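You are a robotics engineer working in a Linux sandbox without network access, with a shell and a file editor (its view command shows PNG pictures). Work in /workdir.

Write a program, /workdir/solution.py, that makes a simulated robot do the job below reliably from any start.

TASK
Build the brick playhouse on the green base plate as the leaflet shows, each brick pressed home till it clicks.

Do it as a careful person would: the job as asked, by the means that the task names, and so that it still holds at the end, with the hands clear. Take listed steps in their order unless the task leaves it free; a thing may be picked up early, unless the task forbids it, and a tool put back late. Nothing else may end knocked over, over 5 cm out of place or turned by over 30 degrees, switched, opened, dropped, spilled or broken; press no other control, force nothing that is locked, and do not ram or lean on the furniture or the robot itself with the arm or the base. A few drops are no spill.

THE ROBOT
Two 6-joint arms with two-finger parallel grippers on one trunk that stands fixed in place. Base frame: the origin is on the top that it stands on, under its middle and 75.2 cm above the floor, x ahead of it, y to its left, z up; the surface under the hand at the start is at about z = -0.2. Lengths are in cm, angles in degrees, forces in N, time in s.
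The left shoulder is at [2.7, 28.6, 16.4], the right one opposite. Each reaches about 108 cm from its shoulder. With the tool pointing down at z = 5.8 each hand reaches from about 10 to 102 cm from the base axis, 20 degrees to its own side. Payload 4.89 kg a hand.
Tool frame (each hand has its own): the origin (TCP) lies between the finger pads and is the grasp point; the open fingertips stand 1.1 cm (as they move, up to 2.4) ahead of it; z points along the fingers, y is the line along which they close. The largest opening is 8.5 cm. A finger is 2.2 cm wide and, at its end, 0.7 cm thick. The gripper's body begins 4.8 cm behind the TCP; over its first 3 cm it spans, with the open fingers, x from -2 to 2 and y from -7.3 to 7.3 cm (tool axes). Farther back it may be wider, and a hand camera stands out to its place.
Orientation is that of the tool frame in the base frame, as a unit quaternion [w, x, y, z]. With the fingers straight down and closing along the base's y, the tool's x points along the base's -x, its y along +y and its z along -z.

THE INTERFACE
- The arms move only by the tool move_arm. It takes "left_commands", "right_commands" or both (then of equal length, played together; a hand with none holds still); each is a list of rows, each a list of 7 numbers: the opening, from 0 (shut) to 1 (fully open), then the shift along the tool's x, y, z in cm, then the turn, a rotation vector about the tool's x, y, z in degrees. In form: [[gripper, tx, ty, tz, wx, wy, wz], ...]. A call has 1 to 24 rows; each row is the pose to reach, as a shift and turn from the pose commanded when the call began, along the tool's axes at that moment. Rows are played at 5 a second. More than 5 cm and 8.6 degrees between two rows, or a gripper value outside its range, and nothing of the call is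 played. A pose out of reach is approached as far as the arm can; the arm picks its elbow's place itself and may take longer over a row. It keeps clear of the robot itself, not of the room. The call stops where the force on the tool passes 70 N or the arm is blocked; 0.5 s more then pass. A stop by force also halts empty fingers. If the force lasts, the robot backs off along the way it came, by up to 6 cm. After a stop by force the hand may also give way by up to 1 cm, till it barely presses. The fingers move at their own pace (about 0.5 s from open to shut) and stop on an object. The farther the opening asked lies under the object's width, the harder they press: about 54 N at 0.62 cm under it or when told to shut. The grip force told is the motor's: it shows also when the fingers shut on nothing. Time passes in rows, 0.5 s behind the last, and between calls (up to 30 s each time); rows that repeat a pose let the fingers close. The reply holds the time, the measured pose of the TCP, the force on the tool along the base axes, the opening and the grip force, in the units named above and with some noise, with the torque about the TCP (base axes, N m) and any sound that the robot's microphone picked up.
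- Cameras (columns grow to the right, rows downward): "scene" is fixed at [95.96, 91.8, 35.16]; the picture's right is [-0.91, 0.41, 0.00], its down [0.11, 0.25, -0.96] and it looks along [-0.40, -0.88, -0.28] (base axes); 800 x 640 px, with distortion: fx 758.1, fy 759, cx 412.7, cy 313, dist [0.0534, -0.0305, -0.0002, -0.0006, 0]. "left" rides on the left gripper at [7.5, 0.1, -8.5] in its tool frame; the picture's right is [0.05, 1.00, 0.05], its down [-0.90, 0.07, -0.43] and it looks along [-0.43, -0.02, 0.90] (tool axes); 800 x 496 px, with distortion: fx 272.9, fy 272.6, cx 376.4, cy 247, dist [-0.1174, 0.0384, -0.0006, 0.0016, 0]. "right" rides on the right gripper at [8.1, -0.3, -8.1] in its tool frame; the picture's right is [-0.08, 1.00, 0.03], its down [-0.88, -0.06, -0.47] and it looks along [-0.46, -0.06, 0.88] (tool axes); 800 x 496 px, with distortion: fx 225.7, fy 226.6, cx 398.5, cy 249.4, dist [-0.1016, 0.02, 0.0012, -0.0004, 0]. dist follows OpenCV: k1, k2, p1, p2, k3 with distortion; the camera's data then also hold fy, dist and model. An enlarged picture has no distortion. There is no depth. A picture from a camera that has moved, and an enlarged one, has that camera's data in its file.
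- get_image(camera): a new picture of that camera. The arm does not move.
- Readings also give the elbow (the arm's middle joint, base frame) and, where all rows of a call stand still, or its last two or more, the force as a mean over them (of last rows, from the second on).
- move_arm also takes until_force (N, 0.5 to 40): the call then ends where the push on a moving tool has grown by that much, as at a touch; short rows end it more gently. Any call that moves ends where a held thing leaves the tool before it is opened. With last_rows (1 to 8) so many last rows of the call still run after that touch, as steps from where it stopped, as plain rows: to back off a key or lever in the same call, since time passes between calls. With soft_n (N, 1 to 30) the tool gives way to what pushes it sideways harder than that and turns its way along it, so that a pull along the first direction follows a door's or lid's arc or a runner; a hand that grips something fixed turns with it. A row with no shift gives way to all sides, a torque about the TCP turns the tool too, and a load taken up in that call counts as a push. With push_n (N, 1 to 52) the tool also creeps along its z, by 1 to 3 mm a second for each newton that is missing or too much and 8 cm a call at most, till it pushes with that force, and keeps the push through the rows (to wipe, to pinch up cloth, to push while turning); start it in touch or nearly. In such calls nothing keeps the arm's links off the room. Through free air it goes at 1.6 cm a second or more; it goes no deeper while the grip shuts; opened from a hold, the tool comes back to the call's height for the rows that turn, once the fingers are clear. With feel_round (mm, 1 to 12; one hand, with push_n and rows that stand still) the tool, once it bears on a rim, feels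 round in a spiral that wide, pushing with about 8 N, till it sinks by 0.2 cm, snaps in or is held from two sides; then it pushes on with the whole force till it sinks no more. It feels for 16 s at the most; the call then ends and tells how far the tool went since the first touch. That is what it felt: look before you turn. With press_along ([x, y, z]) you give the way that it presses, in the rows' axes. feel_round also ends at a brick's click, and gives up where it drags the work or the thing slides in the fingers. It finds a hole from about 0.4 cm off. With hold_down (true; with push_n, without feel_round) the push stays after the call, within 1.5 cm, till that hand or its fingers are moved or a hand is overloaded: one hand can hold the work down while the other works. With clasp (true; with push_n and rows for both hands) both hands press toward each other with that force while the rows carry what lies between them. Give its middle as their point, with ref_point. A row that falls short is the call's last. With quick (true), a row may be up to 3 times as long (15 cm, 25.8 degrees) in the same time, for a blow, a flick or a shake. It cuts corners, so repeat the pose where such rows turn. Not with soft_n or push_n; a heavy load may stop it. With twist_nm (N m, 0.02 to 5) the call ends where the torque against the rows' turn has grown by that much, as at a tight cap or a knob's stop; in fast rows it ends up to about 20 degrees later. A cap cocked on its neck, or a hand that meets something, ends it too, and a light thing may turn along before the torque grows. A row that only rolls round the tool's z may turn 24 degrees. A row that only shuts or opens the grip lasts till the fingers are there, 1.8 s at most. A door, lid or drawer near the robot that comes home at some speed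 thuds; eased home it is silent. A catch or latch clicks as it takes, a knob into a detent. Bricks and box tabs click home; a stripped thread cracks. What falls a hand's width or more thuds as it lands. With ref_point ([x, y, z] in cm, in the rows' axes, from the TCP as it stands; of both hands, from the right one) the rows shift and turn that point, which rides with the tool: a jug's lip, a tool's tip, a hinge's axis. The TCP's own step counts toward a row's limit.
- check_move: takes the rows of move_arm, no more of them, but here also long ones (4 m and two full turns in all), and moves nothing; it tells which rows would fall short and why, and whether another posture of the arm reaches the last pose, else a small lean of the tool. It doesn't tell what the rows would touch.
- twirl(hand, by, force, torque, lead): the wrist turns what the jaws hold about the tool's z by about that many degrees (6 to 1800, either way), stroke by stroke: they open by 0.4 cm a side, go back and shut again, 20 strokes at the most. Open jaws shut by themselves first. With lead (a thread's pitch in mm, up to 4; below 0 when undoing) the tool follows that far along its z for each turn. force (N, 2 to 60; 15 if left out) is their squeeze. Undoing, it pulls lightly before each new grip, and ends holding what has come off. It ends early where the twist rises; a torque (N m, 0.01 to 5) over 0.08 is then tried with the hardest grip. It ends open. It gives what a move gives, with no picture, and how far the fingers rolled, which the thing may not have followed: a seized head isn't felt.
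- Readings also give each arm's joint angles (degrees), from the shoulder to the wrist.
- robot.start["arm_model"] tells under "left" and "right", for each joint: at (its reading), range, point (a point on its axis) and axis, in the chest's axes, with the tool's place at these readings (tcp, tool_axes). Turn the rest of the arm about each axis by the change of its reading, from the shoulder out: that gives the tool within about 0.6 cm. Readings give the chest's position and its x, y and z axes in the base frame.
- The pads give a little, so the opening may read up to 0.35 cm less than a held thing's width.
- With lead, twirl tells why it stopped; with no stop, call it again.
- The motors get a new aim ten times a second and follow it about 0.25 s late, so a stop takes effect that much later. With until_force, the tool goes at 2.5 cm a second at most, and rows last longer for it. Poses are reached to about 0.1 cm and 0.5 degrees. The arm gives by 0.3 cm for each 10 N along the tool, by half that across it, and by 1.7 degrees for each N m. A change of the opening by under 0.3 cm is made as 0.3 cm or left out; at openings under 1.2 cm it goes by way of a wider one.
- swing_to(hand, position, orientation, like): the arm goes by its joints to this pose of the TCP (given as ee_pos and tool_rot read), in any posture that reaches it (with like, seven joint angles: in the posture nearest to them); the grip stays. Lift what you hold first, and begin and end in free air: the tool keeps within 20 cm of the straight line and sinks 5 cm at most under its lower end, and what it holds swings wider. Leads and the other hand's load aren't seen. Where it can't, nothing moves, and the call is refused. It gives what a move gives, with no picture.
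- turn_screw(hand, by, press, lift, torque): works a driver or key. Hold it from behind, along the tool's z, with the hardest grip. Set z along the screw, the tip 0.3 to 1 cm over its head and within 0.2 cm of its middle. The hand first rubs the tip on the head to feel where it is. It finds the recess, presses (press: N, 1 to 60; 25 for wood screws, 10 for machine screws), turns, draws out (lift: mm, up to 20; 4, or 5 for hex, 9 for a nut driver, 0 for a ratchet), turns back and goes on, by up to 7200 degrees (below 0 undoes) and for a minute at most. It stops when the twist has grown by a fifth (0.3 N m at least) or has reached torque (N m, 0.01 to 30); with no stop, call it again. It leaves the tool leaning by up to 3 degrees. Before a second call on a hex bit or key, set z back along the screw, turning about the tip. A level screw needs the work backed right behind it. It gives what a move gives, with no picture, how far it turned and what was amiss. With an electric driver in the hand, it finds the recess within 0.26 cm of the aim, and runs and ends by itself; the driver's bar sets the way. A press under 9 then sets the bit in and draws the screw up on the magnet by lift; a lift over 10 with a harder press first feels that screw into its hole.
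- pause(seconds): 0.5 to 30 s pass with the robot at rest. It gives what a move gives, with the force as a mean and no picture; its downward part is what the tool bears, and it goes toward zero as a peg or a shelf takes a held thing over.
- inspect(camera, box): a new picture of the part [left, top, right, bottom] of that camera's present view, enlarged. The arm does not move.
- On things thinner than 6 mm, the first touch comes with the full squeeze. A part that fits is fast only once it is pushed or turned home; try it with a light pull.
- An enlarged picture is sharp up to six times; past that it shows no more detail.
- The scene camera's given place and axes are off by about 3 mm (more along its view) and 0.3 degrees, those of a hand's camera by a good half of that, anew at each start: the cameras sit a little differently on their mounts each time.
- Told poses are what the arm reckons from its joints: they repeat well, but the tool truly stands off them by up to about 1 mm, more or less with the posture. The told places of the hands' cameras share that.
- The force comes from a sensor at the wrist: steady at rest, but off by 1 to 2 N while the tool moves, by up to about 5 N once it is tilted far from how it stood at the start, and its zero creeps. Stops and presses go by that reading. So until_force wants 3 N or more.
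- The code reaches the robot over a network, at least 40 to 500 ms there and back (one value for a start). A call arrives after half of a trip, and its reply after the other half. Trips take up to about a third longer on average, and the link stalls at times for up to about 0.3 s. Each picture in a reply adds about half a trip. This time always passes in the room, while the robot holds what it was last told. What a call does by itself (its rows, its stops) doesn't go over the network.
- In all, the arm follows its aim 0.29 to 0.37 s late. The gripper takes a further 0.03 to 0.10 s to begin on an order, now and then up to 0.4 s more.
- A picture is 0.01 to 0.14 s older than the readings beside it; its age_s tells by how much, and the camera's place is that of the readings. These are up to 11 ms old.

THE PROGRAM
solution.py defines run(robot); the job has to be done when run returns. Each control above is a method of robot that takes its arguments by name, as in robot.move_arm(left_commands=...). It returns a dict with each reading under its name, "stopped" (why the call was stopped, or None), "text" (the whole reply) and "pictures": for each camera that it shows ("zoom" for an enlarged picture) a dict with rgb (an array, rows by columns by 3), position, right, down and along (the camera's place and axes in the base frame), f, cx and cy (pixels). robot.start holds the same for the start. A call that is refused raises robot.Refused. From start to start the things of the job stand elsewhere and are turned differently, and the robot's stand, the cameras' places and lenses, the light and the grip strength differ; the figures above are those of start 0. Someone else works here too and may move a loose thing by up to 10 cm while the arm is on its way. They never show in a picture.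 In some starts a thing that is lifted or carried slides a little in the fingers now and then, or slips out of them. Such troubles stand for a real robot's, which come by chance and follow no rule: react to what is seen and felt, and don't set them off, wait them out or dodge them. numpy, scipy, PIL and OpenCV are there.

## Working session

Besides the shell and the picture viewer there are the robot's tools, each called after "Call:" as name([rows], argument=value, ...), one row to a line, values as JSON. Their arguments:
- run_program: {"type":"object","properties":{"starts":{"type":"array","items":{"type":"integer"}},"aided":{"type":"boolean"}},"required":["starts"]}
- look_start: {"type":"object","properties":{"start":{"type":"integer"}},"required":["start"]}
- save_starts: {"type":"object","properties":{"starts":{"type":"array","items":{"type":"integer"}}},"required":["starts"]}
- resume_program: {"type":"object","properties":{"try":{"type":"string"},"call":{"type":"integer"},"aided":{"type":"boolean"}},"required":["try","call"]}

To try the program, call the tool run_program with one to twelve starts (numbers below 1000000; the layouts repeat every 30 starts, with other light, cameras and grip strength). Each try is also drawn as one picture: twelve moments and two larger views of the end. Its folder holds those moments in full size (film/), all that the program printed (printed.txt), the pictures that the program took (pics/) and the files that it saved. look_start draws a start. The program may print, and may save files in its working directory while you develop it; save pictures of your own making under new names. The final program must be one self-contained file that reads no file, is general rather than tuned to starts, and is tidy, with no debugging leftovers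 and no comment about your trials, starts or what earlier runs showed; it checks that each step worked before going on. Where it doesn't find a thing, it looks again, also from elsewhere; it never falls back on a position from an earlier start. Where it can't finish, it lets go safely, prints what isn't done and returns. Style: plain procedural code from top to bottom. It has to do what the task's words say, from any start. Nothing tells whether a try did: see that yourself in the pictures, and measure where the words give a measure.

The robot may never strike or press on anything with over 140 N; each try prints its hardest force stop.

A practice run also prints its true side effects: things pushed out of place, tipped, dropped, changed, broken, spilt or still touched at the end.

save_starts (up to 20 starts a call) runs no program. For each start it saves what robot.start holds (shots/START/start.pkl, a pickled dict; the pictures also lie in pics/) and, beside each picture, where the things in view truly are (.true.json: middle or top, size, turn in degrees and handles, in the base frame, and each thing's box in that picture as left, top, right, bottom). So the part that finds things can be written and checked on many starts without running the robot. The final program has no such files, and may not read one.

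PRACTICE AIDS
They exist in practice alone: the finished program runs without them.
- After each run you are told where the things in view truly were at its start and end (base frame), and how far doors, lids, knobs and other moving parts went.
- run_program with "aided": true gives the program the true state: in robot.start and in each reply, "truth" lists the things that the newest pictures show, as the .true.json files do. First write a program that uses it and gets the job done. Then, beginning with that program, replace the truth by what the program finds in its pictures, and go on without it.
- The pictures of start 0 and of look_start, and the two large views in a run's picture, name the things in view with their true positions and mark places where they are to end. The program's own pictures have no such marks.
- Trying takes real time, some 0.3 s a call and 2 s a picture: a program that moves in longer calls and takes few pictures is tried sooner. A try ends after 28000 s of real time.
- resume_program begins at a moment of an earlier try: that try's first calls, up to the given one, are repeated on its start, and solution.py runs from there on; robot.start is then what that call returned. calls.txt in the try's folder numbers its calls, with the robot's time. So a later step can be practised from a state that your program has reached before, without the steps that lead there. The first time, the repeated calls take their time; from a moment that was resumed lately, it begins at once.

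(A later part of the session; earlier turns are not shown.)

```bash
cd /workdir && for s in 8 13 9 11; do echo == $s; grep -E "variant|tumble|LAID|DROPPED|STATE|spots" runs/019_start$s/*/log.txt runs/019_start$s/log.txt 2>/dev/null | sed 's/^[^:]*://' | cut -c1-170; done; cat dev/seg.sh
```

```text
== 8
[50]  variant 0
[50]  tumble yellow 2x2 (1, 0, 0) 0
[50]  spots 0
[50]  tumble yellow 2x2 (1, 0, 0) 0
[50]  spots 0
[50]  STATE yellow 2x2 [] missing set()
[50]  tumble roof slope (1, 0, 0) 2
[55]  spots 10
[57]  tumble roof slope (1, 0, 0) 4
[61]  spots 10
[78]  LAID roof slope [ 54.   -42.     1.38]y180.0t[  0.  -83.3]
[78]  STATE roof slope [91] missing set()
[96]  STATE roof slope [] missing set()
[96]  tumble brown 2x4 (0, 1, 0) 2
[100]  spots 13
[115]  LAID brown 2x4 [ 54.   -42.     0.59]y90.0t[82.9 -0. ]
[115]  STATE brown 2x4 [92] missing set()
[132]  STATE brown 2x4 [] missing set()
[132]  tumble light blue 2x6 (1, 0, 0) 0
[132]  spots 0
[132]  STATE light blue 2x6 [] missing set()
[145]  DROPPED window [ 54.   -42.    -0.58]
[149]  STATE window [89] missing set()
[166]  STATE window [] missing set()
[180]  DROPPED yellow 2x6 [57.   21.   -0.58]
[184]  STATE yellow 2x6 [180] missing set()
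[205]  STATE yellow 2x6 [90] missing set()
[222]  STATE yellow 2x6 [] missing set()
[235]  DROPPED yellow 2x4 [63.   16.   -0.58]
[237]  STATE yellow 2x4 [] missing set()
[251]  DROPPED blue 2x2 [ 54.   -42.    -0.58]
[253]  STATE blue 2x2 [] missing set()
[266]  DROPPED roof slope [ 57.   -45.    -0.58]
[278]  STATE roof slope [] missing {'roof slope'}
[317]  STATE roof slope [] missing {'roof slope'}
[331]  DROPPED roof slope [63.   16.   -0.58]
[343]  STATE roof slope [] missing {'roof slope'}
[399]  STATE roof slope [] missing {'roof slope'}
== 13
[50]  variant 0
[50]  tumble yellow 2x2 (1, 0, 0) 4
[55]  spots 7
[70]  LAID yellow 2x2 [63.   13.    1.51]y-120.0t[ -0. -83.]
[70]  STATE yellow 2x2 [89] missing set()
[87]  STATE yellow 2x2 [] missing set()
[87]  tumble roof slope (1, 0, 0) 2
[92]  spots 7
[108]  LAID roof slope [ 63.  -48.    2.3]y180.0t[  0.  -82.5]
[108]  STATE roof slope [90] missing set()
[125]  STATE roof slope [] missing set()
[125]  tumble brown 2x4 (0, 1, 0) 2
[129]  spots 7
[144]  LAID brown 2x4 [ 63.   -48.     1.51]y90.0t[82.8 -0. ]
[144]  STATE brown 2x4 [92] missing set()
[161]  STATE brown 2x4 [] missing set()
[161]  tumble light blue 2x6 (1, 0, 0) 4
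[166]  spots 7
[179]  LAID light blue 2x6 [63.   13.    4.69]y-150.0t[ -0.  -83.2]
[179]  STATE light blue 2x6 [] missing set()
[193]  DROPPED window [ 51.   -48.     0.34]
[197]  STATE window [89] missing set()
[211]  DROPPED yellow 2x6 [48.   33.    0.34]
[213]  STATE yellow 2x6 [] missing set()
[226]  DROPPED yellow 2x4 [57.   39.    0.34]
[228]  STATE yellow 2x4 [] missing set()
[238]  STATE blue 2x2 [] missing set()
[255]  STATE roof slope [] missing set()
[271]  STATE roof slope [] missing set()
== 9
[51]  variant 1
[51]  tumble grey 2x2 (0, 1, 0) 4
[56]  spots 20
[72]  LAID grey 2x2 [60.   45.    1.18]y90.0t[82.5 -0. ]
[72]  STATE grey 2x2 [90] missing set()
[89]  STATE grey 2x2 [] missing set()
[89]  tumble roof slope (0, -1, 0) 0
[89]  spots 0
[89]  tumble roof slope (0, -1, 0) 4
[94]  spots 10
[111]  LAID roof slope [51.    2.    1.97]y30.0t[-83.  -0.]
[111]  STATE roof slope [87] missing set()
[129]  STATE roof slope [] missing set()
[129]  tumble yellow 2x4 (1, 0, 0) 4
[133]  spots 11
[165]  LAID yellow 2x4 [51.   19.    2.77]y-180.0t[ -0.  -83.8]
[165]  STATE yellow 2x4 [] missing {'yellow 2x4'}
[211]  STATE yellow 2x4 [] missing {'yellow 2x4'}
[211]  tumble window (1, 0, 0) 0
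[211]  spots 0
[211]  STATE window [] missing {'yellow 2x4'}
[224]  DROPPED window [48.   27.    0.01]
[228]  STATE window [89] missing {'yellow 2x4'}
[246]  STATE window [] missing {'yellow 2x4'}
[251]  STATE yellow 2x6 [] missing {'yellow 2x4'}
[265]  DROPPED yellow 2x4 [48.   27.    0.01]
[269]  STATE yellow 2x4 [180] missing set()
[289]  STATE yellow 2x4 [89] missing set()
[308]  STATE yellow 2x4 [] missing set()
[322]  DROPPED blue 2x2 [ 51.   -24.     0.01]
[326]  STATE blue 2x2 [90] missing set()
[345]  STATE blue 2x2 [] missing set()
[359]  DROPPED roof slope [60.   21.    0.01]
[371]  STATE roof slope [] missing {'roof slope'}
[426]  STATE roof slope [] missing {'roof slope'}
[440]  DROPPED roof slope [57.   30.    0.01]
[452]  STATE roof slope [] missing {'roof slope'}
[499]  STATE roof slope [] missing {'roof slope'}
== 11
[50]  variant 1
[50]  tumble grey 2x2 (0, 1, 0) 4
[55]  spots 29
[70]  LAID grey 2x2 [57.   -4.    0.84]y90.0t[82.9  0. ]
[70]  STATE grey 2x2 [89] missing set()
[87]  STATE grey 2x2 [] missing set()
[87]  tumble roof slope (0, -1, 0) 1
[91]  spots 24
[112]  LAID roof slope [57.   -4.    1.65]y-90.0t[-89.1   0. ]
[112]  STATE roof slope [90] missing set()
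[130]  STATE roof slope [] missing set()
[130]  tumble yellow 2x4 (1, 0, 0) 2
[135]  spots 27
[159]  LAID yellow 2x4 [51.   30.    2.43]y90.0t[  0.  -83.5]
[159]  STATE yellow 2x4 [] missing {'yellow 2x4'}
[215]  STATE yellow 2x4 [] missing {'yellow 2x4'}
[215]  tumble window (1, 0, 0) 4
[220]  spots 25
[237]  LAID window [57.   -4.    0.83]y-180.0t[ -0.  -81.2]
[237]  STATE window [90] missing {'yellow 2x4'}
[256]  STATE window [] missing {'yellow 2x4'}
[269]  DROPPED window [ 63.   -27.    -0.33]
[273]  STATE window [89] missing {'yellow 2x4'}
[290]  STATE window [] missing {'yellow 2x4'}
[304]  DROPPED yellow 2x6 [51.   30.   -0.33]
[306]  STATE yellow 2x6 [] missing {'yellow 2x4'}
[319]  DROPPED yellow 2x4 [54.   42.   -0.33]
[335]  STATE yellow 2x4 [179] missing {'yellow 2x4'}
[391]  STATE yellow 2x4 [171, 180] missing set()
[412]  STATE yellow 2x4 [179, 90] missing set()
[433]  STATE yellow 2x4 [90, 89] missing set()
[468]  DROPPED blue 2x2 [54.   42.   -0.33]
[472]  STATE blue 2x2 [90] missing set()
[491]  STATE blue 2x2 [] missing set()
[505]  DROPPED roof slope [ 63.   -27.    -0.33]
[507]  STATE roof slope [] missing set()
[520]  DROPPED roof slope [ 57.   -30.    -0.33]
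[526]  STATE roof slope [] missing set()
#!/bin/bash
# seg.sh RUN FROM TO [drop]: log lines of those calls
awk -F'[][]' -v a=$2 -v b=$3 '$2>=a && $2<=b' /workdir/runs/$1/log.txt | grep -v -E "lift = True|track_plate = True|inspect_brick|> add_brick|press_from_above = |  seen |${4:-zzzz}" | sed -E 's/ +/ /g; s/ T \[[^]]*\]//; s/choose_pick = //; s/stopped in row/row/; s/; the commanded pose.*//' | cut -c1-${W:-170}
```

```bash
cd /workdir && cat src/f_set.py
```

```text
# ---------------------------------------------------------------- taking and laying down

def holds(hand):
    return abs(finger_gap(hand) - world[hand]["load"]["width"]) < 0.3


def is_empty(hand):
    return finger_gap(hand) < world[hand]["gap"] + 0.2


def let_go(hand):
    """Opens the fingers a little and draws them straight back."""
    world[hand]["load"] = None
    set_fingers(hand, finger_gap(hand) + 0.6)
    move(hand, (world[hand]["aim"] @ shift(z=1.5), 0.8), (world[hand]["aim"] @ shift(z=4.5), 3.1))


def over_plate(pose):
    return (abs((inverse(world["plate"]) @ pose)[:2, 3]) < size_of("base plate")[:2] / 2 + 2).all()


def lift(hand):
    """Lifts the held brick a little. Returns whether it came up without the plate."""
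    start = world[hand]["aim"]
    move(hand, (shift(z=1.2) @ start, 0.5))
    if not over_plate(start) or start[2, 3] > world["table"] + 14:
        return True
    view = look(hand, carry(world["plate"], corners_of("base plate")))
    if track_plate(hand, view) and world["plate"][2, 3] < world["table"] + 0.35:
        return True
    move(hand, (start, 0.2), until_force=5)
    return False


def reach_round(hand, pose, pick):
    """Lowers the open fingers to a grip. For one by the studs, they feel for the brick's top first."""
    depth = top_of(pick["brick"]["kind"], inverse(pick["tips"]))
    world[hand]["gap"] = pick["gap"]
    if not move(hand, (pose @ shift(z=depth + 0.6), 0.8)):
        return False
    if pick["by studs"]:
        move(hand, (pose @ shift(z=-0.7), 0.1), until_force=4)
        move(hand, (measured(hand) @ shift(z=0.08), 0.3))
    else:
        move(hand, (pose, 0.15), until_force=4)
    return length((measured(hand) - pose)[:3, 3]) < 0.25 + 0.15 * depth


def take(pick):
    """Grips a loose brick and lifts it. Returns whether the hand holds it."""
    hand, brick, kind = pick["hand"], pick["brick"], pick["brick"]["kind"]
    grip = hand_pose(turn(z=pick["spin"]) @ pick["tips"], pick["width"])
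    world[hand]["gap"] = FULL_GAP
    world["missed"].append(brick["pose"] @ grip)
    if not travel(hand, brick["pose"] @ grip @ shift(z=4)):
        return False
    again = refit_brick(brick, look(hand, carry(brick["pose"], corners_of(kind, 1.5))))
    if again["quality"] < 0.45:
        return False
    place = (again if again["quality"] > 0.75 else brick)["pose"]
    if not reach_round(hand, place @ grip, pick):
        move(hand, (world[hand]["aim"] @ shift(z=4), 2))
        return False
    set_fingers(hand, pick["width"] - (0.4 if pick["by studs"] else 0.9))
    world[hand]["load"] = {"kind": kind, "width": pick["width"], "by studs": pick["by studs"],
                           "held": inverse(hand_pose(pick["tips"], pick["width"])),
                           "origin": place @ turn(z=pick["spin"])}
    if not holds(hand) or not lift(hand):
        let_go(hand)
        return False
    world["loose"] = [other for other in world["loose"] if not same_place(other, brick)]
    watch_stand()
    return True


def lay_down(hand, pose):
    """Lays the held brick down at this pose, or else where it came from, and looks where it lies."""
    load = world[hand]["load"]
    underside = carry(measured(hand) @ load["held"], stud_grid(*KINDS[load["kind"]][1:3], 0))
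    touches = any(gaps_to(underside, *thing).min() < 0.1 for thing in standing_things())
    if not is_empty(hand) and (not touches or lift(hand)):
        for goal in (pose @ inverse(load["held"]), load["origin"] @ inverse(load["held"])):
            if not is_empty(hand) and travel(hand, shift(z=3) @ goal):
                move(hand, (shift(z=-1.3) @ goal, 0.15), until_force=4)
                break
    spot = measured(hand)[:3, 3]
    let_go(hand)
    find_again(hand, load["kind"], spot)


def find_again(hand, kind, spot):
    """Looks round a spot, from several sides, while a brick of this kind is missing."""
    for step in [(2, 0, 0), (10, 0, 0), (2, 12 * HANDS[hand], 0), (-6, 0, 0)]:
        if kind in missing_kinds() and reachable(hand, shift(*(spot + step)[:2], HIGH)):
            view = look_down(hand, spot + step, 26)
            note_bricks(view)
            if kind in missing_kinds():
                track_down(view, kind)


# ---------------------------------------------------------------- setting a brick

def bare_edges(hand, kind, pose, view):
    """The samples of a brick that neither the house hides nor the soft pads bulge over."""
    edges = edges_of(kind)
    points = carry(pose, edges[:, 0])
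    x, y, z = carry(inverse(measured(hand)), points).T
    hidden = (abs(x) < 1.3) & (abs(abs(y) - finger_gap(hand) / 2) < 0.1) & (z > -tip_length(0))
    for other, place in world["built"][1:]:
        hidden |= hidden_by(points, view["pose"][:3, 3], other, world["plate"] @ place)
    return edges[~hidden]


def find_under_hand(hand, kind, guess, view):
    """The pose of the brick in or under the fingers, also after a slide, or None."""
    tips = fingertips(hand)
    searches = (mesh(np.linspace(-0.3, 0.3, 5), [0], np.linspace(-0.2, 0.2, 3)),
                mesh(np.linspace(-1.5, 1.5, 21), np.linspace(-30, 30, 11), np.linspace(-1, 0.6, 9)))
    for slides in searches:
        guesses = [tips @ shift(x, 0, z) @ turn(y=pitch) @ inverse(tips) @ guess for x, pitch, z in slides]
        pose = fit_brick(kind, view, guesses, 3, bare_edges(hand, kind, guess, view))["pose"]
        brick = fit_brick(kind, view, [pose], 1, bare_edges(hand, kind, pose, view))
        if brick["quality"] > 0.7:
            break
    return brick["pose"] if brick["quality"] > 0.5 else None


def look_at_work(hand, kind, pose, target):
    """One picture of both a brick and the plate round its place."""
    studs = studs_of("base plate")
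    near = studs[length(studs[:, :2] - target[:2, 3]) < 8 + target[2, 3]]
    return look(hand, np.r_[carry(pose, corners_of(kind, 1.5)), carry(world["plate"], near)])


def check_load(hand, target):
    """Measures the held brick and the plate anew. Returns whether the brick can still be set."""
    if not holds(hand):
        return False
    load = world[hand]["load"]
    view = look_at_work(hand, load["kind"], measured(hand) @ load["held"], target)
    pose = find_under_hand(hand, load["kind"], measured(hand) @ load["held"], view)
    if pose is None:
        return False
    load["held"] = inverse(measured(hand)) @ pose
    if not track_plate(hand, view) and not search_plate():
        return False
    grip = shift(z=0.35 * load["by studs"]) @ target @ inverse(load["held"])
    room = room_for(grip @ shift(z=-tip_length(load["width"])), load["width"], world["built"])
    return holds(hand) and room > -0.1 and tilt_of(grip) < 15 and reachable(hand, world["plate"] @ grip, 0)


def way_in(kind, target):
    """The shift that keeps a sinking brick off its neighbours, and the height that clears them."""
    x, y, _ = size_of(kind) / 2
    body = carry(target, mesh(np.linspace(-x, x, 13), np.linspace(-y, y, 9), [1.0]))
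    near = [thing for thing in world["built"] if gaps_to(body, *thing).min() < 0.3]
    steps = sorted(mesh([-0.25, 0, 0.25], [-0.25, 0, 0.25], [0]), key=length)
    aside = max(steps, key=lambda step: all(gaps_to(body + step, *thing).min() > 0.2 for thing in near))
    return aside, max([top_of(*thing) - target[2, 3] for thing in near] + [1.0]) + 1.0


def seat_error(kind, target, pose):
    """How far a brick's underside is beside its place, and how high its corners are over it."""
    misses = carry(inverse(world["plate"]) @ pose - target, corners_of(kind)[::2])
    return length(misses[:, :2].mean(0)), misses[:, 2]


def settle(hand, height):
    """Corrects the held brick's pose along the camera's line of sight to a known height over the plate."""
    load = world[hand]["load"]
    pose = measured(hand) @ load["held"]
    sight = carry(pose, [0, 0, LAYER]) - (measured(hand) @ world[hand]["mount"])[:3, 3]
    rise = height - (inverse(world["plate"]) @ pose)[2, 3]
    load["held"] = inverse(measured(hand)) @ shift(*sight * rise / sight[2]) @ pose


def lower_onto_studs(hand, target):
    """Brings the held brick down squarely onto its studs. Returns whether it rests there."""
    load, hindered = world[hand]["load"], 0
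    kind = load["kind"]
    aside, clear = way_in(kind, target)
    over_all = max(top_of(*thing) for thing in world["built"]) + 1 - target[2, 3]

    def over(height, step=(0, 0)):
        return world["plate"] @ shift(*step[:2], height) @ target @ inverse(load["held"])

    def error():
        beside, heights = seat_error(kind, target, measured(hand) @ load["held"])
        return beside, heights.mean()

    for attempt in range(10):
        beside, height = error()
        if beside > 1.5:
            free = travel(hand, over(max(over_all, clear), aside))
        elif height > clear + 1:
            free = move(hand, (over(height, aside), 1), (over(clear, aside), 0.5), until_force=5)
        else:
            legs = [(over(1.0), 0.3)]
            if height > 1.1 or beside > 0.5:
                legs = [(raised(world[hand]["aim"], over(clear)[2, 3] - 0.3), 0.5),
                        (over(clear - 0.3, aside), 0.4), (over(1.1, aside), 0.4)]
            free = move(hand, *legs, (over(0.8), 0.15), (over(0.15), 0.12), until_force=5)
        if not check_load(hand, target):
            return False
        if abs(error()[1] - ON_STUDS) < 0.25:
            settle(hand, target[2, 3] + ON_STUDS)
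            if error()[0] < 0.045 + 0.007 * attempt:
                return True
        elif error()[1] < ON_STUDS and error()[0] < 0.15:
            return True
        else:
            hindered += not free
            if hindered == 3:
                return False
    return False


def studs_under(kind, target):
    """Where the studs stand that a brick takes in at its place, in its own frame."""
    studs = np.concatenate([carry(inverse(target) @ pose, studs_of(other)) for other, pose in world["built"]])
    studs -= [0, 0, STUD_HEIGHT]
    return studs[(abs(studs) < [*size_of(kind)[:2] / 2, 0.1]).all(1)]


def press(hand, most, wary=False):
    """Presses straight down, harder step by step, till a click is heard; then eases off.

    A wary press ends early on a brick that doesn't give at all. Returns whether it gave.
    """
    start, clicks, zero = world[hand]["aim"], world["clicks"], force_on(hand)
    first, offset = fingertips(hand)[:3, 3], np.zeros(3)
    inward = unit(world[hand]["foot"] - first[:2])
    for _ in range(14):
        push, drift = force_on(hand) - zero, fingertips(hand)[:3, 3] - first
        gave = drift[2] < -0.025
        enough = 0.45 * most if world["clicks"] > clicks else most if gave or not wary else 17
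        if push[2] > enough or drift[2] < -0.55 or length(drift[:2]) > 0.3:
            break
        offset += [*(0.012 * push[:2] - 0.7 * drift[:2] + 0.04 * inward), -0.3]
        if not move(hand, (shift(*offset) @ start, 0.16)):
            break
    move(hand, (measured(hand), 0.5))
    return gave


def press_from_above(hand, kind, target, pose):
    """Presses on a brick with the shut fingertips, over those of its studs that have farthest to go."""
    studs, place = studs_under(kind, target), world["plate"] @ target
    heights = carry(inverse(place) @ pose, studs)[:, 2]
    x, y, _ = np.average(studs, 0, heights - min(heights.min(), 0) + 0.03)
    quarters = round(yaw_of(inverse(place) @ world[hand]["aim"]) / 90)
    tips = shift(x, y, size_of(kind)[2] + STUD_HEIGHT)
    if kind == "roof slope":
        tips = shift(x, y - (1.1 if quarters % 2 else 0.7), slope_height(y))
    tips = tips @ turn(z=90 * quarters)
    if room_for(shift(z=0.2) @ target @ tips, 0, world["built"]) < 0:
        return
    goal = hand_pose(place @ tips, 0)
    world[hand]["gap"] = 0.0
    travel(hand, shift(z=2.5) @ goal)
    move(hand, (shift(z=0.9) @ goal, 0.5), (shift(z=-0.4) @ goal, 0.12), until_force=5)
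    if measured(hand)[2, 3] < goal[2, 3] + 0.8:
        press(hand, min(8 * len(studs) + 6, 52))
    move(hand, (shift(z=4.5) @ world[hand]["aim"], 1.6))


def inspect_brick(hand, kind, target):
    """Looks at a brick that has been set, if need be anew from higher up. Returns its pose or None."""
    set_fingers(hand, FULL_GAP)
    for attempt in range(2):
        view = look_at_work(hand, kind, world["plate"] @ target, target)
        if track_plate(hand, view, [(kind, world["plate"] @ target)]):
            pose = find_under_hand(hand, kind, world["plate"] @ target, view)
            if pose is not None or attempt:
                return pose
        elif not search_plate():
            return None
        spot = carry(world["plate"] @ target, [0, 0, 11])
        travel(hand, shift(*spot) @ turn(z=yaw_of(world[hand]["aim"]) / 2))
    return None


def set_brick(hand, target):
    """Sets the held brick on its studs, and presses it in if the grip allows. Returns whether it got there."""
    load = world[hand]["load"]
    most = min(6.5 * len(studs_under(load["kind"], target)) + 5, 42)
    for attempt in range(4):
        if not holds(hand) or not lower_onto_studs(hand, target):
            if is_empty(hand) and seat_error(load["kind"], target, measured(hand) @ load["held"])[0] < 1:
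                break
            lay_down(hand, load["origin"])
            return False
        if load["by studs"] or all_clicked() or press(hand, most, wary=attempt < 3):
            break
        settle(hand, target[2, 3] + STUD_HEIGHT + 0.03)
    let_go(hand)
    return True


def all_clicked():
    """Whether the bricks built so far and the one at hand have all been heard to click."""
    return world["clicks"] >= len(world["built"])


def press_home(hand, kind, target):
    """Presses a brick that has been set till it is seen and heard to be home.

    Returns False if the brick turns out to lie loose.
    """
    for attempt in range(6):
        pose = inspect_brick(hand, kind, target)
        if pose is None or seat_error(kind, target, pose)[1].mean() < -0.4:
            find_again(hand, kind, carry(world["plate"], target[:3, 3]))
            return False
        beside, heights = seat_error(kind, target, pose)
        if beside < 0.25 and heights.max() < 0.15 and (all_clicked() or attempt > 3):
            return True
        if heights.min() > 0.2 and (beside > 0.15 or attempt > 1) or beside > 0.4:
            vivid = world["vivid"].get(kind, 0)
            world["loose"].append({"kind": kind, "pose": pose, "quality": 0.8, "vivid": vivid})
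            return False
        press_from_above(hand, kind, target, pose)
        for other, place in world["built"][:0:-1]:
            if attempt == 2 and not all_clicked():
                world["built"].append((kind, target))
                press_from_above(hand, other, place, world["plate"] @ place)
                world["built"].pop()
    raise GiveUp(f"The {kind} is stuck askew on its studs.")
```

```bash
cd /workdir && W=200 dev/seg.sh 019_start9 357 372; ls runs/019_start9/pics | awk -F_ '$1>=359 && $1<=372' | grep png; ls runs/019_start9/pics | head -5; cat dev/replay.py
```

```text
[357] take = True 
[359] DROPPED roof slope [60. 21. 0.01]
[359] > find_again (left, roof slope, [60. 21. 0.01])
[361] > track_down (view, roof slope)
[361] track_down = None 
[361] loose roof slope [65.42 28.47 0.38]y-15.8t[-0.4 -0. ] q0.95 v7
[361] loose roof slope [41.99 14.56 0.38]y177.1t[-0.2 0.2] q0.93 v6
[361] loose roof slope [59.97 45.05 -0.4 ]y90.0t[ 0. -0.1] q0.70 v7
[363] > track_down (view, roof slope)
[363] track_down = None 
[363] loose roof slope [41.99 14.56 0.38]y177.1t[-0.2 0.2] q0.93 v6
[363] loose roof slope [65.42 28.47 0.38]y-15.8t[-0.4 -0. ] q0.70 v7
[363] loose roof slope [59.97 45.05 -0.4 ]y90.0t[ 0. -0.1] q0.70 v7
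[365] > track_down (view, roof slope)
[365] track_down = None 
[365] loose roof slope [41.99 14.56 0.38]y177.1t[-0.2 0.2] q0.93 v6
[365] loose roof slope [59.99 45.07 -0.43]y89.8t[-0. 0.] q0.90 v7
[365] loose roof slope [65.36 28.42 0.37]y-15.8t[-0.3 -0.2] q0.86 v7
[367] > track_down (view, roof slope)
[371] track_down = None 
[371] loose roof slope [41.99 14.6 0.48]y177.2t[-0.1 0.5] q0.97 v7
[371] loose roof slope [59.99 45.07 -0.43]y89.8t[-0. 0.] q0.90 v7
[371] loose roof slope [65.5 28.45 0.27]y-15.7t[-0. -0.4] q0.90 v7
[371] find_again = None 
[371] STATE roof slope [] missing {'roof slope'}
359_zoom.png
361_zoom.png
363_zoom.png
368_scene.png
372_zoom.png
000_left.json
000_left.png
000_right.json
000_right.png
000_scene.json
exec(open('dev/common.py').read())
def states(run):
    f=open(glob.glob(f'runs/{run}*/**/states.pkl',recursive=True)[0],'rb')
    while True:
        try: yield pickle.load(f)
        except EOFError: return
_LC={}
def looks(run):
    d=glob.glob(f'runs/{run}*')[0]
    pics=sorted(glob.glob(d+'/pics/*zoom.png'),key=lambda s:int(os.path.basename(s).split('_')[0]))
    if run in _LC: return _LC[run]
    out=[]
    for e in [e for e in states(run) if e[0]=='look']:
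        while pics:
            p=pics.pop(0); j=json.load(open(p[:-3]+'json'))
            if abs(j['f']-e[4][0])<1e-6 and abs(j['cx']-e[5][0])<1e-6: out.append((e,p)); break
    _LC[run]=out; return out
def at(run,call):
    e,p=min(looks(run),key=lambda t:abs(t[0][1]-call))
    world.clear(); world.update(e[6]); v=load(p); v['pose']=e[3]; v['focal']=e[4]; v['centre']=e[5]; v['file']=p
    return e[2],v
def tgt(k):
    _,kind,c,r,l,s=LEAFLET[k-1]; return kind,shift((c-6)*PITCH,(r-4)*PITCH,PLATE_HEIGHT+l*LAYER)@turn(z=s)
np.set_printoptions(legacy='1.25')
```

```bash
cd /workdir && cat src/a_head.py
```

```text
"""Builds the brick playhouse of the leaflet on the green base plate.

Lengths are in cm and angles in degrees. A pose is a 4 x 4 matrix. A brick's own frame lies in
the middle of its underside, with x along its rows of studs and z up.
"""
import itertools

import cv2
import numpy as np
from scipy.ndimage import gaussian_filter, gaussian_filter1d
from scipy.optimize import least_squares
from scipy.signal import fftconvolve
from scipy.sparse.csgraph import connected_components
from scipy.spatial.transform import Rotation

PITCH, LAYER, PLATE_HEIGHT, EAVE_HEIGHT = 1.6, 1.92, 0.64, 0.71
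STUD_HEIGHT, STUD_RADIUS, HOLE_RADIUS, TUBE_RADIUS = 0.44, 0.465, 0.305, 0.5
ON_STUDS = 0.38  # how high over its seat a brick rests before it is pressed

# Each kind: its sort of colour, studs along x and y, and its height without the studs.
KINDS = {
    "base plate": ("green", 12, 8, PLATE_HEIGHT),
    "brown 2x4": ("warm", 4, 2, LAYER),
    "window": ("cool", 2, 1, 2 * LAYER),
    "yellow 2x2": ("warm", 2, 2, LAYER),
    "yellow 2x4": ("warm", 4, 2, LAYER),
    "yellow 2x6": ("warm", 6, 2, LAYER),
    "roof slope": ("warm", 3, 3, LAYER),
    "grey 2x2": ("cool", 2, 2, LAYER),
    "blue 2x2": ("cool", 2, 2, LAYER),
    "light blue 2x6": ("cool", 6, 2, LAYER),
}
# Kinds that differ only in how vivid their colour is, the duller one first.
TWINS = [("brown 2x4", "yellow 2x4"), ("grey 2x2", "blue 2x2")]

# The leaflet: step, kind, the brick's middle in studs from the plate's corner, layer and turn.
LEAFLET = [
    (2, "brown 2x4", 3, 6, 0, 0),
    (2, "brown 2x4", 1, 3, 0, 90),
    (2, "brown 2x4", 5, 3, 0, 90),
    (3, "window", 3, 6.5, 1, 0),
    (4, "yellow 2x4", 1, 5, 1, 90),
    (4, "yellow 2x4", 5, 5, 1, 90),
    (4, "yellow 2x2", 1, 2, 1, 0),
    (4, "yellow 2x2", 5, 2, 1, 0),
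    (5, "yellow 2x4", 1, 5, 2, 90),
    (5, "yellow 2x4", 5, 5, 2, 90),
    (6, "yellow 2x6", 3, 2, 2, 0),
    (7, "roof slope", 1.5, 5.5, 3, -90),
    (7, "roof slope", 4.5, 5.5, 3, 90),
    (8, "roof slope", 1.5, 2.5, 3, -90),
    (8, "roof slope", 4.5, 2.5, 3, 90),
    (8, "grey 2x2", 3, 6, 4, 0),
    (9, "blue 2x2", 11, 2, 0, 0),
    (9, "blue 2x2", 11, 6, 0, 0),
    (10, "light blue 2x6", 11, 4, 1, 90),
]

# The leaflet's stand: its width, its length up the face and its lean, and on that face the
# front corner of the plate in each drawing, from the middle of the lower edge.
STAND_WIDTH, STAND_LENGTH, STAND_LEAN = 43.0, 31.5, 30.0
DRAWN_CORNERS = [(-13.0, 19.7), (-2.8, 19.3), (6.8, 19.2), (17.2, 19.6), (-14.0, 10.3), (-3.1, 10.3),
                 (6.7, 10.4), (17.2, 10.2), (-13.7, 1.4), (-3.7, 1.4), (8.6, 0.9)]


class GiveUp(Exception):
    """The job can't be taken any further."""


# ---------------------------------------------------------------- geometry

def shift(x=0.0, y=0.0, z=0.0):
    pose = np.eye(4)
    pose[:3, 3] = x, y, z
    return pose


def turn(x=0.0, y=0.0, z=0.0):
    pose = np.eye(4)
    pose[:3, :3] = Rotation.from_rotvec([x, y, z], degrees=True).as_matrix()
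    return pose


def inverse(pose):
    return np.linalg.inv(pose)


def carry(pose, points):
    """The points of a frame, seen from outside it."""
    return np.asarray(points, float) @ pose[:3, :3].T + pose[:3, 3]


def turn_of(pose):
    return Rotation.from_matrix(pose[:3, :3]).as_rotvec(degrees=True)


def yaw_of(pose):
    return np.degrees(np.arctan2(pose[1, 0] - pose[0, 1], pose[0, 0] + pose[1, 1]))


def tilt_of(pose):
    return np.degrees(np.arccos(np.clip(pose[2, 2], -1, 1)))


def wrap(angle):
    return (angle + 180) % 360 - 180


def length(vectors):
    return np.linalg.norm(vectors, axis=-1)


def unit(vectors):
    return vectors / (length(vectors)[..., None] + 1e-9)


def mesh(xs, ys, zs):
    return np.stack(np.meshgrid(xs, ys, zs, indexing="ij"), -1).reshape(-1, 3).astype(float)


def size_of(kind):
    _, along, across, height = KINDS[kind]
    return np.array([along * PITCH - 0.04, across * PITCH - 0.04, height])


def corners_of(kind, margin=0.0):
    x, y, z = size_of(kind) * [0.5, 0.5, 1] + [margin, margin, STUD_HEIGHT]
    return mesh([-x, x], [-y, y], [0, z])


def stud_grid(along, across, z):
    return mesh((np.arange(along) - (along - 1) / 2) * PITCH,
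                (np.arange(across) - (across - 1) / 2) * PITCH, [z])


def studs_of(kind):
    """The middles of the studs' tops. A roof slope has one row, at its high side."""
    _, along, across, height = KINDS[kind]
    studs = stud_grid(along, across, height + STUD_HEIGHT)
    return studs[studs[:, 1] > 1] if kind == "roof slope" else studs


def rims(middles, radius=HOLE_RADIUS, facing=1):
    """Samples of the rims of round holes: point, tangent, two face normals, outward way."""
    angles = np.arange(16) * np.pi / 8
    out = np.tile(np.c_[np.cos(angles), np.sin(angles), 0 * angles], (len(middles), 1))
    normal = 0 * out + [0, 0, facing]
    points = np.repeat(middles, 16, 0) + radius * out
    return np.stack([points, np.cross(normal, out), normal, normal, out], 1)


def outline(kind):
    """Samples of a brick's straight edges, like those of rims but with no outward way."""
    x, y, z = size_of(kind) * [0.5, 0.5, 1]
    top = [(y - PITCH, z), (-y, EAVE_HEIGHT)] if kind == "roof slope" else [(-y, z)]
    section = np.array([(0, *corner) for corner in [(-y, 0), (y, 0), (y, z)] + top])
    following = np.roll(section, -1, 0)
    end = np.array([1.0, 0, 0])
    normals = unit(np.cross(following - section, end))
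    edges = []
    for k, (a, b) in enumerate(zip(section, following)):
        if normals[k - 1] @ normals[k] < 0.8:
            edges.append((a - x * end, a + x * end, normals[k - 1], normals[k]))
        edges += [(a + x * way, b + x * way, normals[k], way) for way in (end, -end)]
    return np.array([(a + unit(b - a) * s, unit(b - a), first, second, 0 * a)
                     for a, b, first, second in edges
                     for s in np.arange(0.2, length(b - a) - 0.15, 0.2)])


def edges_of(kind):
    """Samples of the holes in a brick's studs, of the tubes in its underside and of its outline."""
    tubes = stud_grid(KINDS[kind][1] - 1, KINDS[kind][2] - 1, 0)
    return np.concatenate([rims(studs_of(kind)), rims(tubes, TUBE_RADIUS, -1), outline(kind)])


def stud_ends(kind):
    """Samples, like those of an outline, of the studs' outer rims as they show from the side."""
    ends = rims(studs_of(kind), STUD_RADIUS)
    return np.stack([ends[:, 0], ends[:, 1], ends[:, 4] / 5, ends[:, 4] / 5, 0 * ends[:, 4]], 1)


def lies_of(kind):
    """A brick's turns onto each face that it can lie on."""
    if kind == "roof slope":
        return [turn(), turn(x=-90), turn(y=90), turn(y=-90), turn(x=155)]
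    return [turn(), turn(x=90), turn(y=90), turn(x=180)]


def slope_height(y):
    """The height of a roof slope's top, from its eave up to its row of studs."""
    half = size_of("roof slope")[1] / 2
    return np.interp(y, [-half, half - PITCH], [EAVE_HEIGHT, LAYER])


def gaps_to(points, kind, pose):
    """How far each point is outside a brick and its studs (below 0: inside)."""
    local = carry(inverse(pose), points)
    x, y, z = size_of(kind) * [0.5, 0.5, 1]
    top = slope_height(local[..., 1]) if kind == "roof slope" else z
    body = np.maximum.reduce([abs(local[..., 0]) - x, abs(local[..., 1]) - y,
                              local[..., 2] - top, -local[..., 2]])
    beside = length(local[..., None, :2] - studs_of(kind)[:, :2]).min(-1) - STUD_RADIUS
    return np.minimum(body, np.maximum(beside, abs(local[..., 2] - z) - STUD_HEIGHT))


def top_of(kind, pose):
    return carry(pose, corners_of(kind))[:, 2].max()


def foot_of(kind, pose):
    return carry(pose, corners_of(kind))[:, 2].min()


def overlap(kind, pose, other_kind, other_pose):
    x, y, _ = size_of(kind) / 2 - 0.5
    inside = mesh(np.linspace(-x, x, 7), np.linspace(-y, y, 3), [0.6])
    return gaps_to(carry(pose, inside), other_kind, other_pose).min() < 0


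def hidden_by(points, eye, kind, pose):
    """Whether a brick lies between each point and the eye."""
    start, end = carry(inverse(pose), points), carry(inverse(pose), eye)
    box = size_of(kind) * [[-0.5, -0.5, 0], [0.5, 0.5, 1]]
    crossings = (box[:, None] - start) / (end - start + 1e-9)
    return crossings.max(0).min(1) > np.maximum(crossings.min(0).max(1), 0.005)
```

```bash
cd /workdir && cat src/b_vision.py; sed -n '/^def same_place/,$p' src/d_find.py
```

```text
# ---------------------------------------------------------------- pictures

def camera_pose(picture):
    pose = shift(*picture["position"])
    axes = np.array([picture["right"], picture["down"], picture["along"]], float).T
    pose[:3, :3] = Rotation.from_matrix(axes).as_matrix()
    return pose


def make_view(picture, pose):
    return {"pose": pose, "rgb": picture["rgb"], "dist": picture.get("dist"),
            "light": (picture["rgb"].astype(np.float32) / 255) ** 2.2 + 0.015,
            "grey": np.log(picture["rgb"].astype(np.float32).sum(2) + 30),
            "focal": np.array([picture["f"], picture.get("fy", picture["f"])]),
            "centre": np.array([picture["cx"], picture["cy"]])}


def project(view, points):
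    local = carry(inverse(view["pose"]), points)
    flat = local[..., :2] / np.maximum(local[..., 2:], 0.5)
    if view["dist"] is not None:
        square = np.minimum((flat ** 2).sum(-1, keepdims=True), 2.5)
        flat = flat * (1 + square * (view["dist"][0] + square * view["dist"][1]))
    return flat * view["focal"] + view["centre"]


def in_view(view, points, border=4):
    pixels = project(view, points)
    limit = np.array(view["rgb"].shape[1::-1]) - 1 - border
    return ((pixels >= border) & (pixels <= limit)).all(-1)


def sample(view, layer, points):
    """The picture's values at a table (rows by columns) of points."""
    return cv2.remap(view[layer], project(view, points).astype(np.float32), None,
                     cv2.INTER_LINEAR, borderMode=cv2.BORDER_REPLICATE)


def level_points(view, height, step):
    """A table of points that covers what the view shows of a level plane."""
    rows, columns = view["rgb"].shape[:2]
    eye = view["pose"][:3, 3]
    rays = (mesh([0, columns], [0, rows], [1]) - [*view["centre"], 0]) / [*view["focal"], 1]
    rays = rays @ view["pose"][:3, :3].T
    spread = np.clip(rays * (height - eye[2]) / np.minimum(rays[:, 2:], -0.2), -30, 30)
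    low, high = eye + spread.min(0), eye + spread.max(0) + step
    xs, ys = np.arange(low[0], high[0], step), np.arange(low[1], high[1], step)
    return np.stack(np.broadcast_arrays(xs[None], ys[:, None], height), -1)


def find_studs(view, height):
    """The dark round holes of studs, as points on the level plane at this height."""
    step = 0.05
    points = level_points(view, height, step)
    flat = cv2.GaussianBlur(sample(view, "grey", points), (0, 0), 0.7)
    slope_y, slope_x = np.gradient(flat)
    strength, direction = np.hypot(slope_x, slope_y), np.arctan2(slope_y, slope_x)
    strength = strength / (strength + 0.004)
    xs, ys = np.meshgrid(*[np.arange(-9, 10, dtype=np.float32)] * 2)
    ring = np.exp(-0.5 * ((np.hypot(xs, ys) - HOLE_RADIUS / step) / 0.6) ** 2)
    ring, outward = ring / ring.sum(), np.arctan2(ys, xs)
    score = sum(weight * cv2.filter2D(strength * wave(n * direction), -1, ring * wave(n * outward))
                for n, weight in ((1, 0.4), (2, 0.4), (3, 0.2)) for wave in (np.cos, np.sin))
    studs = points[(score == cv2.dilate(score, np.ones((33, 33)))) & (score > 0.6)]
    return studs[in_view(view, studs)]


def stud_colours(view, studs):
    angles = np.arange(12) * np.pi / 6
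    ring = 0.38 * np.c_[np.cos(angles), np.sin(angles), 0 * angles]
    return np.median(sample(view, "rgb", studs[:, None] + ring), 1) + 1.0


def colour_sort(rgb):
    red, green, blue = rgb
    return "green" if green > max(1.25 * red, 1.1 * blue) else "warm" if red > 1.4 * blue else "cool"


def colour_of(view, brick):
    """The colour of the most vivid fifth of a brick; glare and shade dull the rest."""
    steps = np.linspace(-0.46, 0.46, 15)
    inside = size_of(brick["kind"]) * (mesh(steps, steps, steps[::2]) + [0, 0, 0.5])
    inside = inside[gaps_to(inside, brick["kind"], np.eye(4)) < -0.05]
    colours = sample(view, "rgb", carry(brick["pose"], inside)[None])[0] + 1.0
    return np.median(colours[np.argsort(np.ptp(colours, axis=1))[-len(colours) // 5:]], 0)


def vividness(view, brick):
    """How strongly yellow or blue a brick is."""
    red, green, blue = colour_of(view, brick)
    return max(green - blue, blue - red)


# ---------------------------------------------------------------- fitting shapes to pictures

def visible_edges(edges, view, pose):
    """The edge samples that face the camera: point, tangent, way across, and whether on a rim."""
    points = carry(pose, edges[:, 0])
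    tangent, first, second, out = (edges[:, k] @ pose[:3, :3].T for k in range(1, 5))
    sight = unit(view["pose"][:3, 3] - points)
    is_rim = length(out) > 0.5
    across = np.where(is_rim[:, None], out, unit(np.cross(tangent, sight)))
    seen = np.maximum((first * sight).sum(1), (second * sight).sum(1)) > np.where(is_rim, 0.4, 0.15)
    seen &= in_view(view, points)
    return points[seen], tangent[seen], across[seen], is_rim[seen]


def contrast(edges, view, pose):
    """A quick measure, up to 1, of how well a shape at this pose meets the picture's edges."""
    points, _, across, is_rim = visible_edges(edges, view, pose)
    if not len(points):
        return 0.0
    pairs = points[:, None] + across[:, None] * [[-0.08], [0.08]]
    brighter = np.diff(sample(view, "grey", pairs), axis=1)[:, 0]
    other = length(np.diff(np.log(sample(view, "light", pairs)), axis=1)[:, 0])
    return np.where(is_rim, np.tanh(brighter / 0.1), np.tanh(other / 0.9)).mean()


def match_edges(edges, view, pose, span):
    """For each sample, the nearest strong edge of the picture as one equation for the pose."""
    points, tangent, across, is_rim = visible_edges(edges, view, pose)
    if not len(points):
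        return np.zeros((0, 7)), np.zeros(0), is_rim, is_rim
    step = max(span / 10, 0.01)
    offsets = np.arange(-round(span / step) - 3, round(span / step) + 4) * step
    light = sample(view, "light", points[:, None] + across[:, None] * offsets[:, None])
    rise = gaussian_filter1d(light, 1.5, axis=1, order=1) / step
    brighter = rise.sum(2) / light.sum(2).mean(1, keepdims=True)
    other = length(rise / light.mean(1, keepdims=True)) / 2
    strength = np.where(is_rim[:, None], brighter, other)
    before, here, after = strength[:, 2:-4], strength[:, 3:-3], strength[:, 4:-2]
    peaks = (here > before) & (here >= after) & (here > 1)
    best = (peaks * np.sqrt(abs(here)) * np.exp(-(offsets[3:-3] / span) ** 2)).argmax(1)
    before, here, after, found = (a[np.arange(len(best)), best] for a in (before, here, after, peaks))
    fine = np.clip((before - after) / np.minimum(before - 2 * here + after, -1e-9) / 2, -0.5, 0.5)
    observed = points + across * (offsets[best + 3] + fine * step)[:, None]
    normal = unit(np.cross(tangent, observed - view["pose"][:3, 3]))
    widening = is_rim * (normal * across).sum(1)
    slopes = np.c_[normal, np.cross(points - pose[:3, 3], normal), widening]
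    return slopes, (normal * (observed - points)).sum(1), found, is_rim


def fit(edges, view, pose, spans=(0.2, 0.14, 0.1, 0.07, 0.05)):
    """Draws a shape onto the picture's edges.

    Returns its pose and, for the samples on rims and on straight edges, whether they are met.
    """
    for span in spans:
        slopes, misses, found, is_rim = match_edges(edges, view, pose, span)
        change = np.zeros(7)
        for width in span * np.array([1, 0.7, 0.5, 0.4, 0.3, 0.3]):
            weights = found * np.where(is_rim, 1, 0.7)
            weights = weights / (1 + ((slopes @ change - misses) / width) ** 2) ** 2
            stiffness = slopes.T @ (slopes * weights[:, None]) + np.diag([0.01] * 3 + [0.1] * 3 + [5])
            change = np.linalg.solve(stiffness, slopes.T @ (weights * misses))
        spot = pose[:3, 3]
        pose = shift(*(spot + change[:3])) @ turn(*np.degrees(change[3:6])) @ shift(*-spot) @ pose
    met = found & (abs(slopes @ change - misses) < 0.035)
    return pose, met[is_rim], met[~is_rim]


def share(met):
    return met.sum() / max(len(met), 1)


def fit_brick(kind, view, guesses, tries=3, edges=None):
    """The best fit of a brick that grows from the most promising guesses at its pose."""
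    edges, bricks = edges_of(kind) if edges is None else edges, []
    for guess in sorted(guesses, key=lambda pose: -contrast(edges, view, pose))[:tries]:
        pose, on_rims, on_lines = fit(edges, view, guess)
        quality = (share(on_rims if len(on_rims) else on_lines) + share(on_lines)) / 2
        bricks.append({"kind": kind, "pose": pose, "quality": quality})
    return max(bricks, key=lambda brick: brick["quality"])


def is_whole(view, brick):
    """Whether the picture shows all of a brick and an edge on each side, so that it isn't part of more."""
    edges, pose = outline(brick["kind"]), brick["pose"]
    for side in np.r_[np.eye(3), -np.eye(3)]:
        found = match_edges(edges[(edges[:, 2:4] @ side).max(1) > 0.9], view, pose, 0.1)[2]
        if abs(pose[2, :3] @ side) < 0.7 and share(found) < 0.65:
            return False
    return in_view(view, carry(pose, corners_of(brick["kind"], 0.6))).all()


def likeness(own, seen):
    """Step and origin (complex numbers) for which seen = step * own + origin fits best."""
    return np.linalg.lstsq(np.c_[own, np.ones(len(own))], seen, rcond=None)[0]


def lattice(studs):
    """Numbers studs by column and row. Returns those that keep to one grid, and their numbers."""
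    spots = studs[:, 0] + 1j * studs[:, 1]
    steps = (spots[:, None] - spots).ravel()
    steps = steps[abs(abs(steps) - PITCH) < 0.36]
    step = np.median(abs(steps)) * np.exp(1j * np.angle((steps ** 4).sum()) / 4)
    origin = spots[np.argmin(abs(spots - spots.mean()))]
    for reach in (2.5, 5, 20):
        exact = (spots - origin) / step
        numbers = np.round(exact)
        kept = (abs(exact - numbers) < 0.3) & (abs(exact) < reach)
        if len(set(numbers[kept])) > 1:
            step, origin = likeness(numbers[kept], spots[kept])
    numbers = numbers[kept]
    if np.ptp(numbers.imag) > np.ptp(numbers.real):
        numbers = numbers * 1j
    return studs[kept], numbers - numbers.real.min() - 1j * numbers.imag.min()


def pose_from_studs(view, seen, own, lean=(0, 0)):
    """The pose, with this lean, that brings a brick's own studs onto the sight lines to the seen ones."""
    frame = shift(*view["pose"][:3, 3]) @ turn(*lean)
    rays = carry(inverse(frame), seen)
    step, origin = likeness(own[:, 0] + 1j * own[:, 1], (rays[:, 0] + 1j * rays[:, 1]) / -rays[:, 2])
    spot = np.array([origin.real, origin.imag, -1]) / abs(step) - [0, 0, own[0, 2]]
    return frame @ shift(*spot) @ turn(z=np.degrees(np.angle(step)))


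def stud_groups(view, height):
    """The sets of like-coloured studs that stand one pitch apart."""
    studs = find_studs(view, height)
    if len(studs) < 2:
        return []
    colours = stud_colours(view, studs)
    tints = unit(colours)
    joined = abs(length(studs[:, None] - studs) - PITCH) < 0.33
    count, labels = connected_components(joined & (length(tints[:, None] - tints) < 0.3))
    return [(colour_sort(np.median(colours[labels == k], 0)), *lattice(studs[labels == k]))
            for k in range(count) if (labels == k).sum() > 1]


def recognise(view, colour, studs, numbers):
    """The brick that a set of studs belongs to, or None."""
    for kind in KINDS:
        own = studs_of(kind)
        extent = np.round(np.ptp(own[:, :2], axis=0) / PITCH)
        if (KINDS[kind][0] == colour != "green" and len(studs) >= 0.7 * len(own)
                and (extent == [numbers.real.max(), numbers.imag.max()]).all()):
            steps = PITCH * np.c_[numbers.real, numbers.imag, 0 * numbers.real]
            leans = mesh(np.arange(-30, 31, 6), np.arange(-30, 31, 6), [0])
            fits = [fit_brick(kind, view, [pose_from_studs(view, studs, matched, lean)
                                           for lean in leans[length(leans) < 33]])
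                    for matched in (own.min(0) + steps, own.max(0) - steps)]
            brick = max(fits, key=lambda candidate: candidate["quality"])
            return brick if brick["quality"] > 0.6 and is_whole(view, brick) else None
    return None


def outline_guesses(view, kind, lie):
    """The poses, shifted and spun from this one, at which a brick's upper face best meets the picture."""
    step, edges = 0.1, outline(kind)
    edges = edges[(edges[:, 2:4] @ lie[2, :3]).max(1) > 0.7]
    corners, tangents = carry(lie, edges[:, 0]), edges[:, 1] @ lie[:3, :3].T
    middle = corners.mean(0)
    points = level_points(view, middle[2], step)
    flat = cv2.GaussianBlur(np.log(sample(view, "light", points)), (0, 0), 0.8)
    slope_y, slope_x = np.gradient(flat, axis=(0, 1))
    grain = ((slope_y - 1j * slope_x) ** 2).sum(2)
    grain = gaussian_filter(grain / (abs(grain) + 0.002), 0.8) * in_view(view, points)
    yaws, scores = np.arange(0, 360, 5), []
    for spin in np.exp(1j * np.radians(yaws)):
        offsets = np.round((corners - middle) @ [spin, 1j * spin, 0] / step)
        pattern = np.zeros((121, 121), np.complex64)
        cells = 60 - offsets.imag.astype(int), 60 - offsets.real.astype(int)
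        pattern[cells] = np.conj(tangents @ [spin, 1j * spin, 0]) ** 2 / len(offsets)
        scores.append(fftconvolve(grain, pattern, "same").real)
    best = np.max(scores, 0)
    peaks = (best == cv2.dilate(best, np.ones((7, 7)))) & (best > 0.3)
    order = np.argsort(-best[peaks])
    return [shift(*spot) @ turn(z=yaw) @ shift(*-middle) @ lie
            for spot, yaw in zip(points[peaks][order], yaws[np.argmax(scores, 0)][peaks][order])]

def same_place(brick, other):
    return length((brick["pose"] - other["pose"])[:3, 3]) < 0.8


def refit_brick(brick, view):
    steps = np.linspace(-0.3, 0.3, 5)
    return fit_brick(brick["kind"], view, [shift(*step) @ brick["pose"] for step in mesh(steps, steps, [0])], 1)


def is_supported(brick):
    """Whether a brick lies at a height where the table, a board or the house can bear it."""
    kind, pose = brick["kind"], brick["pose"]
    beneath = [top_of(*thing) for thing in standing_things()
               if gaps_to(carry(pose, studs_of(kind) * [1, 1, 0]), *thing).min() < 1]
    return world["table"] - 0.6 < foot_of(kind, pose) < max(beneath + [world["table"] + 1]) + 0.6


def tell_twins_apart():
    """Names the bricks of like shape by comparing each with the most vivid of them so far."""
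    for dull, vivid in TWINS:
        twins = [brick for brick in world["loose"] if brick["kind"] in (dull, vivid)]
        world["vivid"][vivid] = max([brick["vivid"] for brick in twins] + [world["vivid"].get(vivid, 125)])
        for brick in twins:
            brick["kind"] = vivid if brick["vivid"] > 0.46 * world["vivid"][vivid] else dull


def note_bricks(view):
    """Brings the list of loose bricks up to date. Returns the spots of studs that it can't place."""
    seen, unexplained = [], []
    for brick in world["loose"]:
        if in_view(view, carry(brick["pose"], corners_of(brick["kind"]))).all():
            again = refit_brick(brick, view)
            if again["quality"] < 0.35:
                continue
            brick = dict(brick, **again) if again["quality"] > 0.85 else dict(brick, quality=0.7)
        seen.append(brick)
    for group in stud_groups(view, world["table"] + 3.1):
        brick = recognise(view, *group)
        if brick and is_supported(brick):
            before = [other["vivid"] for other in seen if same_place(other, brick)]
            seen.append(dict(brick, vivid=max(before + [vividness(view, brick)])))
        elif group[0] != "green":
            unexplained.append(group[1].mean(0))
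    world["loose"] = []
    for brick in sorted(seen, key=lambda b: -b["quality"] - 0.15 * np.log(len(studs_of(b["kind"])))):
        if not any(overlap(brick["kind"], brick["pose"], *thing) for thing in standing_things()):
            world["loose"].append(brick)
    tell_twins_apart()
    return unexplained


def missing_kinds():
    needed = [entry[1] for entry in LEAFLET[len(world["built"]) - 1:]]
    found = [brick["kind"] for brick in world["loose"]]
    return {kind for kind in needed if found.count(kind) < needed.count(kind)}


def hunt(view, kind):
    """The fits of a kind's outline to what is not yet known in a view, on whatever face it may lie."""
    bricks, ends, middle = [], np.tile(stud_ends(kind), (2, 1, 1)), [0, 0, size_of(kind)[2] / 2]
    house = max(top_of(*thing) for thing in world["built"]) if in_view(view, world["plate"][:3, 3]) else 1
    for lie, level in itertools.product(lies_of(kind), [0, *np.arange(0.85, house, LAYER)]):
        guesses = outline_guesses(view, kind, shift(z=world["table"] + level - foot_of(kind, lie)) @ lie)
        spots = np.reshape([carry(guess, middle) for guess in guesses], (-1, 3))
        unknown = np.all([gaps_to(spots, *thing) > 0.1 for thing in standing_things()], 0)
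        for k, flip, _ in mesh(np.flatnonzero(unknown)[:15], [0, 180], [0]).astype(int):
            guess = shift(*spots[k]) @ turn(z=flip) @ shift(*-spots[k]) @ guesses[k]
            shown = ~hidden_by(carry(guess, ends[:, 0]), view["pose"][:3, 3], kind, guess)
            bricks.append(fit_brick(kind, view, [guess], 1, np.r_[edges_of(kind), ends[shown]]))
    return [dict(brick, vivid=vividness(view, brick)) for brick in bricks
            if brick["quality"] > 0.74 and is_whole(view, brick) and is_supported(brick)
            and (kind == "window" or colour_sort(colour_of(view, brick)) == KINDS[kind][0])]


def track_down(view, kind):
    """Notes a brick whose studs don't show, if a second look from another side bears its outline out."""
    first = sorted(hunt(view, kind), key=lambda brick: -brick["quality"])
    for yaw in (-70, 70) if first else ():
        spot = first[0]["pose"][:3, 3]
        if kind in missing_kinds() and can_look_at(spot):
            view = look_down(hand_for(spot), spot + [2, 0, 0], 20, yaw)
            pairs = [(one["quality"] + other["quality"], other) for other in hunt(view, kind)
                     for one in first if same_place(one, other)]
            quality, brick = max(pairs, key=lambda pair: pair[0], default=(0, None))
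            if quality > 1.65:
                world["loose"].append(brick)
            note_bricks(view)


def can_look_at(spot):
    return spot[0] > 24 and reachable(hand_for(spot), shift(*spot[:2], HIGH))


def survey(offset=0.0):
    """Looks over both sides of the table and, while bricks are missing, its middle and all doubts."""
    doubts, views = [], []
    for hand in HANDS:
        world[hand]["gap"] = FULL_GAP
    play({hand: path(hand, world[hand]["aim"], raised(world[hand]["aim"], 20)) for hand in HANDS})
    xs = np.array([35, 47, 59, 71]) + offset
    for x, y in [(x, 44 + offset) for x in xs] + [(x, 22 + offset) for x in xs[::-1]]:
        play({hand: path(hand, world[hand]["aim"], shift(x + 1, side * y, HIGH))
              for hand, side in HANDS.items()})
        for hand, side in HANDS.items():
            views.append(look(hand, mesh([x - 12, x + 12], [side * y - 18, side * y + 18], [2.5])))
            doubts += note_bricks(views[-1])
    for spot in doubts:
        explained = any(gaps_to(spot, *thing) < 1.5 for thing in standing_things())
        if missing_kinds() and not explained and can_look_at(spot) and gap_to_stand(spot) > 3:
            note_bricks(look_down(hand_for(spot), spot, 20))
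    for x in xs[::-1]:
        if missing_kinds():
            views.append(look_down("left", [min(x, 68), 1]))
            note_bricks(views[-1])
    for view in views:
        for kind in sorted(missing_kinds()):
            track_down(view, kind)
```

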